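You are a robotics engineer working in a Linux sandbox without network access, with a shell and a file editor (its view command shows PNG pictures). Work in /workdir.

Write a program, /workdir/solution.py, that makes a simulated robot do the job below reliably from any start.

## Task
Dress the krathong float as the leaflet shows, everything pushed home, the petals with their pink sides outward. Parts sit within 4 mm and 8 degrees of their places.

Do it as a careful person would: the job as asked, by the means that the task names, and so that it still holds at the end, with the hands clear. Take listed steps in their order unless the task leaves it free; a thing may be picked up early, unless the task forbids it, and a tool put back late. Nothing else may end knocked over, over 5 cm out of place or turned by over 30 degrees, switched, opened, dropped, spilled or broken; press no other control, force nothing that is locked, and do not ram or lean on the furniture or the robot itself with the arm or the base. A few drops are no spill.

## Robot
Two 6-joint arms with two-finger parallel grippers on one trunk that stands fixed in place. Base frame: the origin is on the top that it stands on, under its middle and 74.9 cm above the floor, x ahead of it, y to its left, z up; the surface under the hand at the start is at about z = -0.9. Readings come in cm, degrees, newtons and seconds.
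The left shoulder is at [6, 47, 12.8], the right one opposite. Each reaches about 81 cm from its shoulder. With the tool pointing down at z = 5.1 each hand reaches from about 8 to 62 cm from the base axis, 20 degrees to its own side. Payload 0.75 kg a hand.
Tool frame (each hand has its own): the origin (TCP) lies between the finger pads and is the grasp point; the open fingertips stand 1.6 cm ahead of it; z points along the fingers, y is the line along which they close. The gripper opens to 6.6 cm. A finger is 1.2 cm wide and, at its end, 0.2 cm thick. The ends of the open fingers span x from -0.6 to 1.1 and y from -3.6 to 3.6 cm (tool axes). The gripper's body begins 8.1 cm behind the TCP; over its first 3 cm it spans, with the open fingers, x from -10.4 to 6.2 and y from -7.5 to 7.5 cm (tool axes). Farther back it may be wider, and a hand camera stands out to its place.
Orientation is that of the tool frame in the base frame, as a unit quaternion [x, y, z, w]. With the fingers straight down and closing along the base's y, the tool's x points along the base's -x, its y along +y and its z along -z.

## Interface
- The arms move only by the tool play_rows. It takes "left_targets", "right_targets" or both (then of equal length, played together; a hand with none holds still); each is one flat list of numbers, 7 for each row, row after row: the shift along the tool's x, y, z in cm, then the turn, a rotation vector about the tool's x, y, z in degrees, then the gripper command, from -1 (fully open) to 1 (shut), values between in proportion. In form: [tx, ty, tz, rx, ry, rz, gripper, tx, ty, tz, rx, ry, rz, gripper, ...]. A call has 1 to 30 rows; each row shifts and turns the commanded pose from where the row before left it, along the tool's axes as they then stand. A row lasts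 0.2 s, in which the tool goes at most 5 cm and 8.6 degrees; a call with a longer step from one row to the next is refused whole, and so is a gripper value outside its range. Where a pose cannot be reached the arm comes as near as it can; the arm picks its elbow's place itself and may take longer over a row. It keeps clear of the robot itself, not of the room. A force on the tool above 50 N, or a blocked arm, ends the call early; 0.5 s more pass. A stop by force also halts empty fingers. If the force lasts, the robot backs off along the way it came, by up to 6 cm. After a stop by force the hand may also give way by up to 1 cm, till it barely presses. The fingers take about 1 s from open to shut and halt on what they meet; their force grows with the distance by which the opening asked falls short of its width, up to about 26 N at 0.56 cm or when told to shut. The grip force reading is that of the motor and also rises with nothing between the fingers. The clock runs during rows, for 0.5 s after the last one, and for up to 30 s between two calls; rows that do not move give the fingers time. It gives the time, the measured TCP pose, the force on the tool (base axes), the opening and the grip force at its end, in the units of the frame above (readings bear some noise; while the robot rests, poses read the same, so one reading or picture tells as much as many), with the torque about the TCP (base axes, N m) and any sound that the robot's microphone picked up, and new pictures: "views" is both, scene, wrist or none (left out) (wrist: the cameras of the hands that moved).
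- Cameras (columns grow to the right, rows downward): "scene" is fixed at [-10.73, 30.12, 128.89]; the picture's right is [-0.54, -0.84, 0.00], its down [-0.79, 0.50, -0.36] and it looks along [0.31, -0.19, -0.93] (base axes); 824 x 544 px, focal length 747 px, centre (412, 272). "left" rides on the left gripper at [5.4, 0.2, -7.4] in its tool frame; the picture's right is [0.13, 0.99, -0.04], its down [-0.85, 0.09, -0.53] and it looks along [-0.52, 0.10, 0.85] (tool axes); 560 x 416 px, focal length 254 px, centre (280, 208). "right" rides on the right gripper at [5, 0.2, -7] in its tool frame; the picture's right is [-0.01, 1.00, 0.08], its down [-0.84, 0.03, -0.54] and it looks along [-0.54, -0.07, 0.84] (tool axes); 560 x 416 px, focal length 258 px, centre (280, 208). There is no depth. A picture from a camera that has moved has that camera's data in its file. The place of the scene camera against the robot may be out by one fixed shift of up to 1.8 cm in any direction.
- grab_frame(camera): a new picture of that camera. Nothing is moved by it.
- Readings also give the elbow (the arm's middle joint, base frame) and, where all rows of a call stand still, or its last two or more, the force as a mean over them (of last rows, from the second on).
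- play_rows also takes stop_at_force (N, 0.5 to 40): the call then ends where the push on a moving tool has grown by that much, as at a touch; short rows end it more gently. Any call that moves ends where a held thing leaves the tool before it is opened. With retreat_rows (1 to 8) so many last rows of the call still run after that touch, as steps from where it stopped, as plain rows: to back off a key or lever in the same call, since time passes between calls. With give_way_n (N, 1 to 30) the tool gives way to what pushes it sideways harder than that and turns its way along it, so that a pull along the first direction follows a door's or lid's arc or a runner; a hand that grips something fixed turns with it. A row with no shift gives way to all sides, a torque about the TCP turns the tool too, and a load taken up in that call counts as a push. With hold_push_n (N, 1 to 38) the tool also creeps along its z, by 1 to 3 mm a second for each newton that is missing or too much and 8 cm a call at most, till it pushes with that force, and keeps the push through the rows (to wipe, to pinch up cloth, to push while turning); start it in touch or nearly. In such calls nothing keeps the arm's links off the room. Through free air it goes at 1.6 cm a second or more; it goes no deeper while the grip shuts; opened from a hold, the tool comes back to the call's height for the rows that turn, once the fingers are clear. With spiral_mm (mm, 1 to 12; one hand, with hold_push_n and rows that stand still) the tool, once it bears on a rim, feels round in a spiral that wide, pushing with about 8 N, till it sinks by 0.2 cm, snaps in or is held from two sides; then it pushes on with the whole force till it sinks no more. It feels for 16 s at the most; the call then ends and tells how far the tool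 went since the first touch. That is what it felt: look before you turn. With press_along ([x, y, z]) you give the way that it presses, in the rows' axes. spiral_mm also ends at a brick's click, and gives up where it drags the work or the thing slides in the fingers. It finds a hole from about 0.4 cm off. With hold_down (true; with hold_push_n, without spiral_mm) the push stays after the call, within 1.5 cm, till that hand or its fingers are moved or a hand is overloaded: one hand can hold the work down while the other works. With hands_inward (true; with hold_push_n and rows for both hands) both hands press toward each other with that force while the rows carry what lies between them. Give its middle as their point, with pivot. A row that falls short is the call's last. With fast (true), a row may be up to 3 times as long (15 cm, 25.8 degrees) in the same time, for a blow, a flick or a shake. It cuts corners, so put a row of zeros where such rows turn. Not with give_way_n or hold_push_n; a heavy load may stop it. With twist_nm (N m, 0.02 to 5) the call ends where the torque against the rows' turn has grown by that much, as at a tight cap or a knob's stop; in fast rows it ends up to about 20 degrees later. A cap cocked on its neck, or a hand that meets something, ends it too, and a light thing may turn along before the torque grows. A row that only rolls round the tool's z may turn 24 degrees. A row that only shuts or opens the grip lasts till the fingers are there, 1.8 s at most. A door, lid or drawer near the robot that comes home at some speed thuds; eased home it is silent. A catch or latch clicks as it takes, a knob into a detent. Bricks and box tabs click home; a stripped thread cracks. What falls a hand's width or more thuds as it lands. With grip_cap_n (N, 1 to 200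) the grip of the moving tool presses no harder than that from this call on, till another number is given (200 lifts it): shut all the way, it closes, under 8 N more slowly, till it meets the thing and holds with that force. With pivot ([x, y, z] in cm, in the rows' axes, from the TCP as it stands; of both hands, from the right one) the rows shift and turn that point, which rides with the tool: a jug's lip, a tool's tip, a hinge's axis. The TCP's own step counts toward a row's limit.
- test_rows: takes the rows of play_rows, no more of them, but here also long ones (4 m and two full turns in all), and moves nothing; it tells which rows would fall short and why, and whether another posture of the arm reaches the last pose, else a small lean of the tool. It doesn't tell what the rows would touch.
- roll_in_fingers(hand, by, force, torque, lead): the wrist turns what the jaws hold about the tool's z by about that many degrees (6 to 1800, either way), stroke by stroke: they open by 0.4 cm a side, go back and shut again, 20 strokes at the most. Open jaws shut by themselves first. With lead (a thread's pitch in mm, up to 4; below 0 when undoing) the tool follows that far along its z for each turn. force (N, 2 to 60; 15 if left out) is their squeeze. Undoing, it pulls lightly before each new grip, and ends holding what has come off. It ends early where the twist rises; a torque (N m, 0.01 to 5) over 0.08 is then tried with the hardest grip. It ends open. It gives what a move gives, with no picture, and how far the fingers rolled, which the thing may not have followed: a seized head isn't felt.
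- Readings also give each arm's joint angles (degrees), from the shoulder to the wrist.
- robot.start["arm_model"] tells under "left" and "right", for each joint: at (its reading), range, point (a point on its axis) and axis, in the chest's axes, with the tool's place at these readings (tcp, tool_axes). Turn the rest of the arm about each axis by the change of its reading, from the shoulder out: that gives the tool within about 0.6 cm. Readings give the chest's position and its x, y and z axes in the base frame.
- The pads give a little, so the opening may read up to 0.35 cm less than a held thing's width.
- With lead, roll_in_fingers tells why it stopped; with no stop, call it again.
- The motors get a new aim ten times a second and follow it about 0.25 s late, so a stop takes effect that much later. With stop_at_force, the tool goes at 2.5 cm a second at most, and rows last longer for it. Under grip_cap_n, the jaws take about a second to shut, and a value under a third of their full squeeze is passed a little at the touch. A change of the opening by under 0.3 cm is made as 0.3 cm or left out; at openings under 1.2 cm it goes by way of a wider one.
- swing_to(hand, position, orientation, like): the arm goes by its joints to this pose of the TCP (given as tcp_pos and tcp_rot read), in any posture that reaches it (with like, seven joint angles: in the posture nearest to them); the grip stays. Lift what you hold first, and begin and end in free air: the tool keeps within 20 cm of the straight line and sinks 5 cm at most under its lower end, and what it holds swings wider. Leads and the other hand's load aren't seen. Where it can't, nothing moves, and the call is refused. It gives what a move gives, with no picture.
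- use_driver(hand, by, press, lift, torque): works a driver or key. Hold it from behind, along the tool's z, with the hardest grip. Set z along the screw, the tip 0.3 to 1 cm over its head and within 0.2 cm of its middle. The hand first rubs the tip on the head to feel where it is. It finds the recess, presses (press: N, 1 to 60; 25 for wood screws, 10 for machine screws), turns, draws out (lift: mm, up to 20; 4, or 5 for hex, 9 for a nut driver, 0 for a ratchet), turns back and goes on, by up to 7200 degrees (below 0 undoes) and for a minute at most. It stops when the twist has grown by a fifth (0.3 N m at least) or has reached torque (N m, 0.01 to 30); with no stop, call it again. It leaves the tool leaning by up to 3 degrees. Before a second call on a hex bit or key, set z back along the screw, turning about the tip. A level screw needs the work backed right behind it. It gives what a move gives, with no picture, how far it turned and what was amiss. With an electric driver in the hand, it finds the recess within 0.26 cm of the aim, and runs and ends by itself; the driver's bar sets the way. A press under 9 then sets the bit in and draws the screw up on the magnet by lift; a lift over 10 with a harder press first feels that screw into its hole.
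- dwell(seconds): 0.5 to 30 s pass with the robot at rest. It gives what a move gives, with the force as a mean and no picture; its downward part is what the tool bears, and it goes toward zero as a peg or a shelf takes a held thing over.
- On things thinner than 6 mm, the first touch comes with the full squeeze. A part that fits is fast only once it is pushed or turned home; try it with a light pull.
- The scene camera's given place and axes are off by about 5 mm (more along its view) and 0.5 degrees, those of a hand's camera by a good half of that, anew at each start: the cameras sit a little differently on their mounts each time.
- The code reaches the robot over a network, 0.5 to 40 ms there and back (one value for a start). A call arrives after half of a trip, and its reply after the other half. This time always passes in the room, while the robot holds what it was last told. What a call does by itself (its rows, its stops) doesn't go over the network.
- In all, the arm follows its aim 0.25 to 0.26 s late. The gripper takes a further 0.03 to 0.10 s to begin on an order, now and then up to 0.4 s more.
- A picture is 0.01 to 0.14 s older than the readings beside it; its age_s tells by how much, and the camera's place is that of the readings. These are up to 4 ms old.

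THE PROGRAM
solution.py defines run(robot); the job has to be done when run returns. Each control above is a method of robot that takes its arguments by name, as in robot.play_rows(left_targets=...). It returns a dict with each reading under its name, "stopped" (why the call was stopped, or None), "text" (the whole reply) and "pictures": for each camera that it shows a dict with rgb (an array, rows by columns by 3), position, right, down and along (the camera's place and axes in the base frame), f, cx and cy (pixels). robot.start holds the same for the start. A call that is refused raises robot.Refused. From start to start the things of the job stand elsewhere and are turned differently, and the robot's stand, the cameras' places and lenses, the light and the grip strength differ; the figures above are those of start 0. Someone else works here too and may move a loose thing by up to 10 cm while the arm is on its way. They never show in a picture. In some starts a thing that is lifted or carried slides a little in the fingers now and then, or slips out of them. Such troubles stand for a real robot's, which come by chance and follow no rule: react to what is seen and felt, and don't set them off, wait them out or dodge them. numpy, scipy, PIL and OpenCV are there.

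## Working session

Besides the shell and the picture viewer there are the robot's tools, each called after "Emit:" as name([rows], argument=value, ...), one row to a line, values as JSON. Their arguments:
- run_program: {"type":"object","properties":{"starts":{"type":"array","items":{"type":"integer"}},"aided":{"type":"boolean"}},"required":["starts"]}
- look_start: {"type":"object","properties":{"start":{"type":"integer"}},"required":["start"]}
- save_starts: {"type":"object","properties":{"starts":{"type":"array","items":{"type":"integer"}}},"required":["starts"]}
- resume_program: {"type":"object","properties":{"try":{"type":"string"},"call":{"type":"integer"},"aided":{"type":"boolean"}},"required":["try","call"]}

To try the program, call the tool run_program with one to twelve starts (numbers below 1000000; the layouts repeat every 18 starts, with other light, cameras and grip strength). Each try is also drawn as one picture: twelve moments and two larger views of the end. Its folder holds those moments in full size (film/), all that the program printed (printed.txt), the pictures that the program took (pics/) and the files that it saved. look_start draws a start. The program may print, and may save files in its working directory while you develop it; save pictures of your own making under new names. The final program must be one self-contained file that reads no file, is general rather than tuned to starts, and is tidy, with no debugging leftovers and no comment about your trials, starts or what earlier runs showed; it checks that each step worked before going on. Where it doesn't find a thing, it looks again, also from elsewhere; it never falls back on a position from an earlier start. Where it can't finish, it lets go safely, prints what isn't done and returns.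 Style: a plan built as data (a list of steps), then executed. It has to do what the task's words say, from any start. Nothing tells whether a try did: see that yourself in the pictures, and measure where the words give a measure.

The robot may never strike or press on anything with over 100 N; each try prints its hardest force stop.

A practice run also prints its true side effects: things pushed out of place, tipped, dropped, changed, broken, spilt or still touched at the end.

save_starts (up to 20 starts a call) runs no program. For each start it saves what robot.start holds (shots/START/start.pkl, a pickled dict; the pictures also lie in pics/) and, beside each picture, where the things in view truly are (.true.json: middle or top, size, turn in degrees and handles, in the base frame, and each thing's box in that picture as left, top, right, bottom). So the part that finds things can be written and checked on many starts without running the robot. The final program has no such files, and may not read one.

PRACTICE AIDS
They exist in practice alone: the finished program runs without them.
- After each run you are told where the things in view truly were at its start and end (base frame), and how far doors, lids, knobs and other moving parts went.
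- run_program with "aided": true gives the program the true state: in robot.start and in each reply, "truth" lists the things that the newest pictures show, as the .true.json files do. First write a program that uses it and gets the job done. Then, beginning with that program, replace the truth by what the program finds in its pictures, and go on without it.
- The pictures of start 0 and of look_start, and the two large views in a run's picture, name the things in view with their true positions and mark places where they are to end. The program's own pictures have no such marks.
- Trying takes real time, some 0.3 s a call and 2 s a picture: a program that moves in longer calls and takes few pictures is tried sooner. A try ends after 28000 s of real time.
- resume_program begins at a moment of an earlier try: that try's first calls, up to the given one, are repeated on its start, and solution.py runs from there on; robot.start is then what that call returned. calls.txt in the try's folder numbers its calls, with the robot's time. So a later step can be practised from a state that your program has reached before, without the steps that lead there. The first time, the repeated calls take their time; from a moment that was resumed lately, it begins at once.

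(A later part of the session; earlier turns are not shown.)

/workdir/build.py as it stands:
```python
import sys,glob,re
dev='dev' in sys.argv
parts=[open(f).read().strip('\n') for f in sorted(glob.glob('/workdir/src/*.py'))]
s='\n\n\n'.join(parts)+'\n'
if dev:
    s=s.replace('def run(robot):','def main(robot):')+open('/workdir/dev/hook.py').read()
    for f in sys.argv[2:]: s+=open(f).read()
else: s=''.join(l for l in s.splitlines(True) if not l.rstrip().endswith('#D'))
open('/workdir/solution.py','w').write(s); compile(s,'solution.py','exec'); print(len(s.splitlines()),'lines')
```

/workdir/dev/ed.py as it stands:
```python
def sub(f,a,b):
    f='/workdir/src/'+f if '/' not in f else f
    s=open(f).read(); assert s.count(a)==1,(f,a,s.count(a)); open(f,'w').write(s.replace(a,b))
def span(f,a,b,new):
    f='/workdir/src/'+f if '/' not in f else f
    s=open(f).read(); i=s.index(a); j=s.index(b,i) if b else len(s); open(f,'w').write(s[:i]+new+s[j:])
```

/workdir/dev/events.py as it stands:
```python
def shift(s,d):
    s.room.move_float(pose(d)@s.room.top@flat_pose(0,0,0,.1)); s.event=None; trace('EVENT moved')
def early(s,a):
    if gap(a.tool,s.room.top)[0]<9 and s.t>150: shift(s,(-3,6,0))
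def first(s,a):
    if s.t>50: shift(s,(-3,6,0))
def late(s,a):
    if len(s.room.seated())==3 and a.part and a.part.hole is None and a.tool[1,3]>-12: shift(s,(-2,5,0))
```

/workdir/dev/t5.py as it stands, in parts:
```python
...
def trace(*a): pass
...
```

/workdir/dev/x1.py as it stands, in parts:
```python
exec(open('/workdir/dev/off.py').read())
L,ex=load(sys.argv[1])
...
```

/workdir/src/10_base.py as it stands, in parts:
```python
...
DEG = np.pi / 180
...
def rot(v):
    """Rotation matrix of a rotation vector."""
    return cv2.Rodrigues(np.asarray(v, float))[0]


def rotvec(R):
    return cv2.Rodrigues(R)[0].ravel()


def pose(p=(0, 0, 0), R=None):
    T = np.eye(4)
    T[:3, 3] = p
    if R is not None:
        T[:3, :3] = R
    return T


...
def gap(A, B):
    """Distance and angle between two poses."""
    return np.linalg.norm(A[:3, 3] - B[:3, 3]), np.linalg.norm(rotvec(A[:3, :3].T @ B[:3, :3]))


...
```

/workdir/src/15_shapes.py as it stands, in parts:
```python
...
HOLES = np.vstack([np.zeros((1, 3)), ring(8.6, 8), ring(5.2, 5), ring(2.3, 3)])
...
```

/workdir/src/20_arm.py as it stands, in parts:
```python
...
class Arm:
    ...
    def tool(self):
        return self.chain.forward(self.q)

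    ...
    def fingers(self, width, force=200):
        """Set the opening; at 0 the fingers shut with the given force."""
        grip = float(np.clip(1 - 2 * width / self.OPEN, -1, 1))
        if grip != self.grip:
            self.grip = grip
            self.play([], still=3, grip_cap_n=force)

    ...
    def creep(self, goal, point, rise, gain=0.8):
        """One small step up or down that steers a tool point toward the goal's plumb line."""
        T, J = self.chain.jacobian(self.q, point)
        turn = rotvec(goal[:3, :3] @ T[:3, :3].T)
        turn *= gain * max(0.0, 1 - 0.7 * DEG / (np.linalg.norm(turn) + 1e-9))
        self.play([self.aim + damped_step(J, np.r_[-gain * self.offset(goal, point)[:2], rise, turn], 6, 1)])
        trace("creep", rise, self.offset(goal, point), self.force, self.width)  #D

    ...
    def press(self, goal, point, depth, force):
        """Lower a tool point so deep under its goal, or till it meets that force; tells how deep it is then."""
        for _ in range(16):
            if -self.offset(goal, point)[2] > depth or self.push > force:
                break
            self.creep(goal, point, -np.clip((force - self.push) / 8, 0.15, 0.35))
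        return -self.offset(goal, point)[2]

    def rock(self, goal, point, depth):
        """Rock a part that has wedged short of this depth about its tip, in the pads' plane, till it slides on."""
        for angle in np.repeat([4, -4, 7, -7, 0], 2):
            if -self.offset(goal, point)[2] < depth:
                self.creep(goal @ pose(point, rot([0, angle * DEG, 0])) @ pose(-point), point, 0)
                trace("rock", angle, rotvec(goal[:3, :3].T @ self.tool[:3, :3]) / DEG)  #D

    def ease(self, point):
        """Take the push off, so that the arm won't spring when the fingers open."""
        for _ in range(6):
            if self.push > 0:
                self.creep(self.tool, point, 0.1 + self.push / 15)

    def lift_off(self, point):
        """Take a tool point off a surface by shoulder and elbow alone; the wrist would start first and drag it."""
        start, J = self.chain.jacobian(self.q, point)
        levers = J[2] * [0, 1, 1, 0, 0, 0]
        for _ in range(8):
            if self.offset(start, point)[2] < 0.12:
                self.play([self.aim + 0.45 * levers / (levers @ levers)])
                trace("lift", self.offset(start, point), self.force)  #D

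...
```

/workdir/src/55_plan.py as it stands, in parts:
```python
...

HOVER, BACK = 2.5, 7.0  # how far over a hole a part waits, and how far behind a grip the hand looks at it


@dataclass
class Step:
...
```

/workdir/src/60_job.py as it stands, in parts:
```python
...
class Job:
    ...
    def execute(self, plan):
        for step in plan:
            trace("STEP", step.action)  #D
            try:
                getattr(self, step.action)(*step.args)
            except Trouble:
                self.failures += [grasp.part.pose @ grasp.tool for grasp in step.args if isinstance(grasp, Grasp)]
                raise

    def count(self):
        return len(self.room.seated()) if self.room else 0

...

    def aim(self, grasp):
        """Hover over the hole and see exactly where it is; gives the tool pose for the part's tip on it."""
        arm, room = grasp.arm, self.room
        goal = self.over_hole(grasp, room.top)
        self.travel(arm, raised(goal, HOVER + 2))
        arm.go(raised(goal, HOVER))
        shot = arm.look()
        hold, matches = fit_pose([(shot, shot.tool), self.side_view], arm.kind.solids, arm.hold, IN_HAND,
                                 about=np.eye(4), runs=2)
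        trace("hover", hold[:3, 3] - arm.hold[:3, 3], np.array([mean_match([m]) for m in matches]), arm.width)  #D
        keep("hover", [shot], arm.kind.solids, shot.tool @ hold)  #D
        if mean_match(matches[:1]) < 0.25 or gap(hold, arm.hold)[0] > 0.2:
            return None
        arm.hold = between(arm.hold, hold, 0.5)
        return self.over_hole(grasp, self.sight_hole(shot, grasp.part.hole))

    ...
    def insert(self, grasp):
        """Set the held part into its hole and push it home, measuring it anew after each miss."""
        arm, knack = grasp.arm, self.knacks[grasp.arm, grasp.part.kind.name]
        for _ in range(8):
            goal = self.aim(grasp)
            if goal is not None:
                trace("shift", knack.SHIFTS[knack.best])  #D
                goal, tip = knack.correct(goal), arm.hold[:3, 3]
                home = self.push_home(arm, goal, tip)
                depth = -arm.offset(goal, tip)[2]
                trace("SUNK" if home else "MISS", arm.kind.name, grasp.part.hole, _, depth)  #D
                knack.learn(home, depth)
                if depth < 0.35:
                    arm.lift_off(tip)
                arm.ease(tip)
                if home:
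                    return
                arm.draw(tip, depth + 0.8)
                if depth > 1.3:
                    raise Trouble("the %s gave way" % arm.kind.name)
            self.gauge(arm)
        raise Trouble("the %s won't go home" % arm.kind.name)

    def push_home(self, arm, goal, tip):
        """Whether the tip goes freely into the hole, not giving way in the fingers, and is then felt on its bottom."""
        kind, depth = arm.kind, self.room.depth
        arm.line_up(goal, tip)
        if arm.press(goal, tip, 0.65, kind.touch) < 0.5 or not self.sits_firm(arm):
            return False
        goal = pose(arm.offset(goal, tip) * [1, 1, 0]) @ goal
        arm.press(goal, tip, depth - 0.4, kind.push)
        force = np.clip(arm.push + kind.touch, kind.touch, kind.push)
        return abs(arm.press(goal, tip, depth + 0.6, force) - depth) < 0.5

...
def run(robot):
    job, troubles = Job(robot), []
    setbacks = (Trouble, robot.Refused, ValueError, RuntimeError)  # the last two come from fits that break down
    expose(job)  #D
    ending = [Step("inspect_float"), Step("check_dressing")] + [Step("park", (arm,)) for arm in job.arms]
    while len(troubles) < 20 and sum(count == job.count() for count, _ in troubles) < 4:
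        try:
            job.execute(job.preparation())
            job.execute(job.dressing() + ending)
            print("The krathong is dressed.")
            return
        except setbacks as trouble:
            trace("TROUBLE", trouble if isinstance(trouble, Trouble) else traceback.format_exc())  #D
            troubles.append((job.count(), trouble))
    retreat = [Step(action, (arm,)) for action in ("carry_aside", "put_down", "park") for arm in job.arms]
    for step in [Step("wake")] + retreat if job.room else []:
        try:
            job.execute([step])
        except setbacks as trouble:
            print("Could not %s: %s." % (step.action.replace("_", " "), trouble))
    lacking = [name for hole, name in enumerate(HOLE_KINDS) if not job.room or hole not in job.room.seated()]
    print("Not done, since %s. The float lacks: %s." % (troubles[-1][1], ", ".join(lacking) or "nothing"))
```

```bash
cd /workdir && python - <<'E'
import sys; sys.path.insert(0,'/workdir/dev')
from ed import *
span('20_arm.py','    def rock(self','    def ease(self','''    def rock_in(self, goal, point, depth, force):
        """Press a tool point about so deep; where the part wedges, rock it about that point till it slides on."""
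        for angle in (4, -4, 6, -6, 8, -8):
            if self.press(goal, point, depth, force) > depth - 0.3:
                return
            self.creep(goal @ pose(point, rot([0, angle * DEG, 0])) @ pose(-point), point, 0)
            trace("ROCK", angle, rotvec(goal[:3, :3].T @ self.tool[:3, :3]) / DEG)  #D

''')
sub('55_plan.py','''HOVER, BACK = 2.5, 7.0  # how far over a hole a part waits, and how far behind a grip the hand looks at it
''','''HOVER, BACK = 2.5, 7.0  # how far over a hole a part waits, and how far behind a grip the hand looks at it
ENTERED = 0.3  # a tip that has sunk so deep no longer rests on the float
''')
sub('55_plan.py','if depth < 0.35:','if depth < ENTERED:')
sub('60_job.py','if depth < 0.35:','if depth < ENTERED:')
sub('60_job.py','kind.touch) < 0.5 or not','kind.touch) < ENTERED or not')
sub('60_job.py','''        arm.press(goal, tip, depth - 0.4, kind.push)
''','''        if not kind.round:
            arm.rock_in(goal, tip, depth - 0.4, kind.push / 2)
        arm.press(goal, tip, depth - 0.4, kind.push)
''')
sub('60_job.py','''    def aim(self, grasp):
        """Hover over the hole and see exactly where it is; gives the tool pose for the part's tip on it."""''','''    def aim(self, grasp, slip):
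        """Hover over the hole and see exactly where it is; gives the tool pose for the part's tip on it.

        Gives None where the part seems to have slipped farther than that in the fingers.
        """''')
sub('60_job.py','gap(hold, arm.hold)[0] > 0.2:','gap(hold, arm.hold)[0] > slip:')
sub('60_job.py','''        for _ in range(8):
            goal = self.aim(grasp)
            if goal is not None:''','''        slip = 0.2
        for _ in range(8):
            goal = self.aim(grasp, slip)
            slip = 0.5 if goal is None else 0.2  # a slip that shows twice running is only a doubtful fit
            if goal is not None:''')
sub('60_job.py','''        except Trouble:
            self.execute([Step("draw_float"''','''        except Trouble:
            if len(self.room.parts) + sum(arm.kind is not None for arm in self.arms) != len(HOLES):
                raise
            self.execute([Step("draw_float"''')
sub('60_job.py','len(troubles) < 20 and sum(count == job.count() for count, _ in troubles) < 4','len(troubles) < 24 and sum(count == job.count() for count, _ in troubles) < 6')
E
grep -n "lacks(" src/*.py; sed -n 1,100p src/50_find.py; sed -n 120,220p src/50_find.py; cat src/25_outline.py
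```

```text
src/40_room.py:59:    def lacks(self, kind):
src/50_find.py:74:    wanted, found = room.lacks(kind), {}

# ---------------------------------------------------------------- finding things

SIGHT = 60.0  # how far off a hand's camera still makes out a part
GRAIN = 0.25  # how finely the bench is searched


def mean_match(matches, least=9):
    """The views' mean outline match; 0 where too little of the outline shows."""
    shown = [match.mean() for match in matches if len(match) >= least]
    return float(np.mean(shown)) if shown else 0.0


def grid(z):
    """Places all over the bench on one level, GRAIN apart: rows along y, columns along x."""
    return np.stack(np.meshgrid(np.arange(2, 68, GRAIN), np.arange(-58, 58, GRAIN), z), -1)[:, :, 0]


def find_racks(shots, room):
    """The wooden racks as solids, by the side on which they stand."""
    places, blinds = grid(room.rack_top), room.screens()
    sums, counts = np.zeros((2, *places.shape[:2]))
    for shot in shots:
        seen = np.linalg.norm(places - shot.eye, axis=-1) < SIGHT
        seen[seen] = shot.sees(places[seen], blinds)
        if seen.sum() * GRAIN ** 2 > 1200:
            r, g, b = cv2.split(np.log(shot.sample(None, shot.project(places))))
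            warmth = 2 * r - g - b
            step = np.interp(np.exp(np.median(b[seen])), (240, 264), (0.4, 0.03))  # glare bleaches the wood
            sums += seen * (warmth > np.percentile(warmth[seen], 45) + step)
            counts += seen
    wood = cv2.morphologyEx((sums > 0.4 * counts + 0.5).astype(np.uint8), cv2.MORPH_OPEN, disc(5))
    racks = {}
    for outline in sorted(cv2.findContours(wood, cv2.RETR_EXTERNAL, cv2.CHAIN_APPROX_SIMPLE)[0], key=cv2.contourArea):
        if cv2.contourArea(outline) * GRAIN ** 2 > 150:
            corners = cv2.boxPoints(cv2.minAreaRect(outline)) * GRAIN + places[0, 0, :2]
            rack = Solid([(x, y, z) for x, y in corners for z in (room.table, room.rack_top)])
            racks[side_of(rack.middle)] = rack
            trace("rack", rack.middle, np.array(cv2.minAreaRect(outline)[1]) * GRAIN / room.scale, cv2.contourArea(outline) * GRAIN ** 2)  #D
    return racks


def colour_bumps(shot, piece):
    """For each pixel, from 0 to 1, how much a patch of this piece's colour and width stands out there."""
    width = np.ptp(piece.corners[:, 1])
    pixels = np.mgrid[:shot.rgb.shape[0], :shot.rgb.shape[1]][::-1].transpose(1, 2, 0)
    size = int(width * shot.f / 18 + 7) | 1
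    nearness = cv2.GaussianBlur(shot.sample(piece.tint, pixels) + 10, (0, 0), 0.5 + 0.4 * min(width, 3))
    ground = np.maximum(cv2.morphologyEx(nearness, cv2.MORPH_OPEN, np.ones((size, size))), np.median(nearness) - 0.1)
    bumps = cv2.dilate(np.maximum(nearness - ground, 0), disc(3))
    return bumps / (bumps + 0.4)


def colour_votes(shots, kind, places, blinds):
    """How much the kind's colour stands out above each place of a grid, in the views that show it."""
    sums, counts = np.zeros((2, len(kind.core), *places.shape[:2]))
    for shot in shots:
        bumps = colour_bumps(shot, kind.solids[0])
        near = np.linalg.norm(places - shot.eye, axis=-1) < SIGHT
        for i, height in enumerate(kind.core):
            points, seen = places + UP * height, near.copy()
            seen[near] = shot.sees(points[near], blinds)
            vote = cv2.remap(bumps, shot.project(points).astype(np.float32), None, cv2.INTER_LINEAR)
            sums[i] += seen * np.log(vote + 0.05)
            counts[i] += seen
    return np.mean(np.exp((sums - 0.3) / (counts + 0.2)) * (counts > 1), axis=0)


def standing_parts(shots, room, racks, kind, known):
    """As many parts of a kind as the float lacks, as far as they are seen to stand in a rack."""
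    places, blinds = grid(room.rack_top - room.depth), room.screens()
    votes = cv2.GaussianBlur(colour_votes(shots, kind, places, blinds), (0, 0), 0.3 + 0.6 * np.ptp(kind.skin[:, 1]))
    spread = np.array([0.5, 0.5, 0.1, 0.005, 0.005, 1e-4 if kind.round else 0.25])
    wanted, found = room.lacks(kind), {}

    def free(points):
        feet = [(0, 0, -99)] + [part.pose[:3, 3] for part in [*known, *found]]
        on_rack = [distances([(rack, np.eye(4)) for rack in racks], points + aside) < 0 for aside in ring(1.5, 6)]
        return np.all(on_rack, axis=0) & (cdist(points, feet).min(1) > 5.5)

    votes *= free(places.reshape(-1, 3)).reshape(votes.shape)
    for _ in range(4 * wanted + 6):
        vote, place = votes.max(), places[np.unravel_index(votes.argmax(), votes.shape)]
        if vote < 0.2 or sum(score > 0.66 for score in found.values()) >= wanted:
            break
        votes[np.linalg.norm(places - place, axis=-1) < 2.5] = 0
        views = [(shot, np.eye(4)) for shot in shots if np.linalg.norm(place - shot.eye) < SIGHT]
        fits = [fit_pose(views, kind.solids, flat_pose(*place, yaw * DEG), spread, floor=room.rack_top - 0.1,
                         blinds=blinds) for yaw in range(0, 1 if kind.round else 360, 45)]
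        T, matches = max(fits, key=lambda fit: mean_match(fit[1]))
        trace("stand", kind.name, T[:3, 3], yaw_of(T) / DEG, vote, mean_match(matches), [len(m) for m in matches])  #D
        score = mean_match(matches) + 0.5 * min(vote, 0.5)
        if score > 0.55 and sum(len(match) > 12 for match in matches) > 1 and free(T[None, :3, 3])[0]:
            found[Part(kind, flat_pose(*T[:2, 3], place[2], yaw_of(T)))] = score
            votes[np.linalg.norm(places - T[:3, 3], axis=-1) < 5.5] = 0
    return sorted(found, key=found.get, reverse=True)[:wanted]


def float_in_place(shot, room, blinds):
    """Whether a picture shows the outline of the float and its dressing where they are expected."""

def sits_proud(shots, room, part):
    """Whether a marigold is seen to sit too high in its hole; the other parts sink home by their weight."""
    if part.kind.name != "marigold":
        return False
    T, _ = fit_pose([(shot, np.eye(4)) for shot in shots], part.kind.solids, part.pose,
                    np.array([0.08, 0.08, 0.4, 0.02, 0.02, 1e-4]), floor=room.floor(part), blinds=room.blinds(but=part))
    return (T - part.pose)[2, 3] > 0.42


def locate_float(shots, room):
    """The float's pose after it may have been moved: its place by its outline, its turn by its empty holes."""
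    steps = np.arange(-14, 14, 0.35)
    poses = np.array([pose((x, y, 0)) @ room.top for x in steps for y in steps])
    outlines = [Outline(shot, [room.float], room.top, spacing=6) for shot in shots]
    top = poses[np.argmax(sum(outline.match(poses, 4.0).sum(1) for outline in outlines if outline.count))]
    top, matches = fit_pose([(shot, np.eye(4)) for shot in shots], [room.float], top,
                            np.array([0.7, 0.7, 1e-4, 1e-6, 1e-6, 1e-6]), runs=2)
    if mean_match(matches) < 0.25:
        raise Trouble("the float is not to be seen")
    turns, empty = np.arange(-180, 180) * DEG, np.setdiff1d(range(len(HOLES)), list(room.seated()))
    pattern = HOLES[empty] @ [1, 1j, 0] * room.scale
    holes = top[:3, 3] @ [1, 1j, 0] + np.exp(1j * (yaw_of(top) + turns[:, None])) * pattern
    scores = -0.5 * np.abs(turns)
    for shot in shots:
        _, places, may_be = spots_on_level(shot, top[2, 3])
        scores += (np.exp(-np.abs(holes[:, None] - places[:, None]) ** 2 / 0.15) * may_be[:, empty]).sum((1, 2))
    trace("locate", top[:3, 3], turns[scores.argmax()] / DEG, scores.max(), mean_match(matches))  #D
    return top @ flat_pose(0, 0, 0, turns[scores.argmax()])


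def find_leaflet(shots, room):
    """The leaflet's board as a solid, from print that shows in several pictures; None where there is too little."""
    sift, matcher, points = cv2.SIFT_create(), cv2.BFMatcher(), []
    marks = [sift.detectAndCompute(cv2.cvtColor(shot.rgb, cv2.COLOR_RGB2GRAY), None) for shot in shots]
    for (a, (a_at, a_look)), (b, (b_at, b_look)) in itertools.combinations(zip(shots, marks), 2):
        if min(len(a_at), len(b_at)) < 2 or np.linalg.norm(a.eye - b.eye) < 5:
            continue
        for best, second in matcher.knnMatch(a_look, b_look, k=2):
            if best.distance < 0.75 * second.distance:
                u, v = unit(a.rays(a_at[best.queryIdx].pt)), unit(b.rays(b_at[best.trainIdx].pt))
                s, t = np.linalg.lstsq(np.c_[u, -v], b.eye - a.eye, rcond=None)[0]
                if 8 < s < 70 and u @ v < 0.99 and np.linalg.norm(a.eye + s * u - b.eye - t * v) < 0.3:
                    points.append(a.eye + s * u)
    points = np.array([p for p in points if p[2] > room.top[2, 3] + 1]).reshape(-1, 3)
    if len(points) < 30:
        return None
    a, b, c = np.random.default_rng(0).choice(points, (3, 600))
    normals = unit(np.cross(b - a, c - a) + 1e-9)
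    on_plane = np.abs(points @ normals.T - np.sum(a * normals, axis=1)) < 0.4
    points = points[on_plane[:, (on_plane.sum(0) * (np.abs(normals[:, 2]) < 0.75)).argmax()]]
    points = points[(cdist(points, points) < 4).sum(1) > 3]
    if len(points) < 30:
        return None
    middle = points.mean(0)
    front = np.linalg.svd(points - middle, full_matrices=False)[2][2]
    front *= np.sign(front[2])
    along = unit(np.cross(UP, front))
    rise = np.cross(front, along)
    reach = (points - middle) @ along
    board = [middle + along * y + rise * (z - middle[2]) / rise[2]
             for y in (min(reach.min() - 2.5, reach.max() - 39), max(reach.max() + 2.5, reach.min() + 39))
             for z in (room.table, max(room.table + 28, points[:, 2].max() + 3))]
    trace("leaflet", len(points), front, reach.min(), reach.max(), np.array(board).ravel())  #D
    return Solid(np.vstack([board, [(x, y, room.table) for x, y, _ in board] - front * [2, 2, 0]]))

# ---------------------------------------------------------------- outlines

class Outline:
    """The outline of a thing at a pose, as far as one picture would show it."""

    def __init__(self, shot, solids, T, floor=-np.inf, blinds=(), spacing=2.5):
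        eye = apply(inv(T), shot.eye)
        pieces = []
        for solid in solids:
            points, normals, widths = solid.outline(eye, spacing / shot.f)
            free = apply(T, points)[:, 2] > floor
            for other in solids:
                if other is not solid and other.tint == solid.tint:
                    free &= np.isinf(other.hit(eye, points + 0.04 * normals))
                elif other is not solid:
                    free &= other.hit(eye, points - 0.02 * normals) > 0.999
            pieces.append((points[free], normals[free], widths[free], np.full(free.sum(), solid.tint)))
        columns = [np.concatenate(column) for column in zip(*pieces)]
        seen = shot.sees(apply(T, columns[0]), blinds)
        self.shot, self.count = shot, int(seen.sum())
        self.points, normals, widths, self.tints = [column[seen] for column in columns]
        outward = (shot.project(apply(T, self.points + 0.01 * normals)) - shot.project(apply(T, self.points))) * 100
        zoom = np.linalg.norm(outward, axis=1)
        self.normals, self.halves = unit(outward), zoom * widths / 2
        self.weights = spacing * 12 / zoom * np.where(self.points[:, 2] < 2.1, 3, 1) * (1 + np.abs(normals[:, 2]))

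    def match(self, poses, reach=2.0):
        """For each pose and each point, from -1 to 1, how clearly the picture has the thing's edge there."""
        local = inv(self.shot.camera) @ poses
        points = (self.points @ local[:, :3, :3].transpose(0, 2, 1) + local[:, None, :3, 3]).astype(np.float32)
        pixels = points[..., :2] / np.maximum(points[..., 2:], 0.5) * self.shot.f + self.shot.centre
        inward, outward = np.minimum(reach, self.halves)[:, None] * self.normals, reach * self.normals
        contrast = np.empty(pixels.shape[:2], np.float32)
        for tint in set(self.tints):
            own = self.tints == tint
            at = pixels[:, own]
            contrast[:, own] = self.shot.sample(tint, at - inward[own]) - self.shot.sample(tint, at + outward[own])
        contrast /= np.abs(contrast) + 0.12
        span = reach - 1.2
        pixels += np.maximum(span + 0.4 - self.halves, 0)[:, None] * self.normals
        a, b = (self.shot.sample(None, pixels + side * self.normals) for side in (-span, span))
        edge = np.abs(np.sqrt(a) - np.sqrt(b)) @ np.ones(3, np.float32)
        return 0.15 * contrast + (0.5 + 0.35 * contrast) * edge / (edge + np.where(self.tints == "tan", 1.2, 3))


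def fit_pose(views, solids, T, spread, about=None, floor=-np.inf, blinds=(), runs=1):
    """The pose near T whose outline best fits the views, each a shot with the frame that T counts from.

    spread tells how far the pose may be off along and round the axes of the pose about.
    Also gives each view's outline match, point by point.
    """
    about = T if about is None else about
    rng = np.random.default_rng(0)

    def moved(x):
        steps = np.tile(np.eye(4), (len(x), 1, 1))
        steps[:, :3, 3] = x[:, :3] * spread[:3]
        steps[:, :3, :3] = Rotation.from_rotvec(x[:, 3:] * spread[3:]).as_matrix()
        return about @ steps @ (inv(about) @ T)

    def outlines(x, spacing):
        at = moved(x[None])[0]
        return [(Outline(shot, solids, frame @ at, floor, blinds, spacing), frame) for shot, frame in views]

    def climb(best):
        cloud = np.eye(6)
        for reach, spacing, counts in [(4.0, 6, (900, 300, 300)), (2.8, 4, (300, 200)), (2.0, 2.5, (200,) * 7)]:
            shown = [(outline, frame) for outline, frame in outlines(best, spacing) if outline.count]
            for count in counts:
                x = np.vstack([best, best + rng.standard_normal((count, 6)) @ np.linalg.cholesky(cloud).T])
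                poses = moved(x)
                cost = 0.5 * np.sum(x ** 2, axis=1)
                for outline, frame in shown:
                    cost -= outline.match(frame @ poses, reach) @ outline.weights
                elite = x[np.argsort(cost)[:24]]
                before, best = best, elite[:8].mean(0)
                cloud = np.cov(elite.T) * 1.2 + 0.3 * np.outer(best - before, best - before) + 1e-6 * np.eye(6)
            cloud *= 2
        return cost.min(), best

    best = min((climb(np.zeros(6)) for _ in range(runs)), key=lambda run: run[0])[1]
    found = moved(best[None])
    return found[0], [outline.match(frame @ found)[0] if outline.count else np.zeros(0)
                      for outline, frame in outlines(best, 2.5)]
```

```bash
cd /workdir && python build.py dev && timeout 500 python dev/fake.py 9 2>&1 | tail -8; python build.py && awk 'length>120' solution.py; python -m pyflakes solution.py 2>&1 | head; python build.py dev; python -c "
for s in (51234,77777,160482,219905,350016,421339,538871,604250,777123,915608): print(s,s%18)"
```

```text
1954 lines
The krathong is dressed.
9 seated 17 hits 0 miss 0 noview 0 trouble 0 955 1354 END 86.9 87.34
1884 lines
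python3.13: No module named pyflakes
1954 lines
51234 6
77777 17
160482 12
219905 17
350016 6
421339 13
538871 5
604250 8
777123 9
915608 2
```

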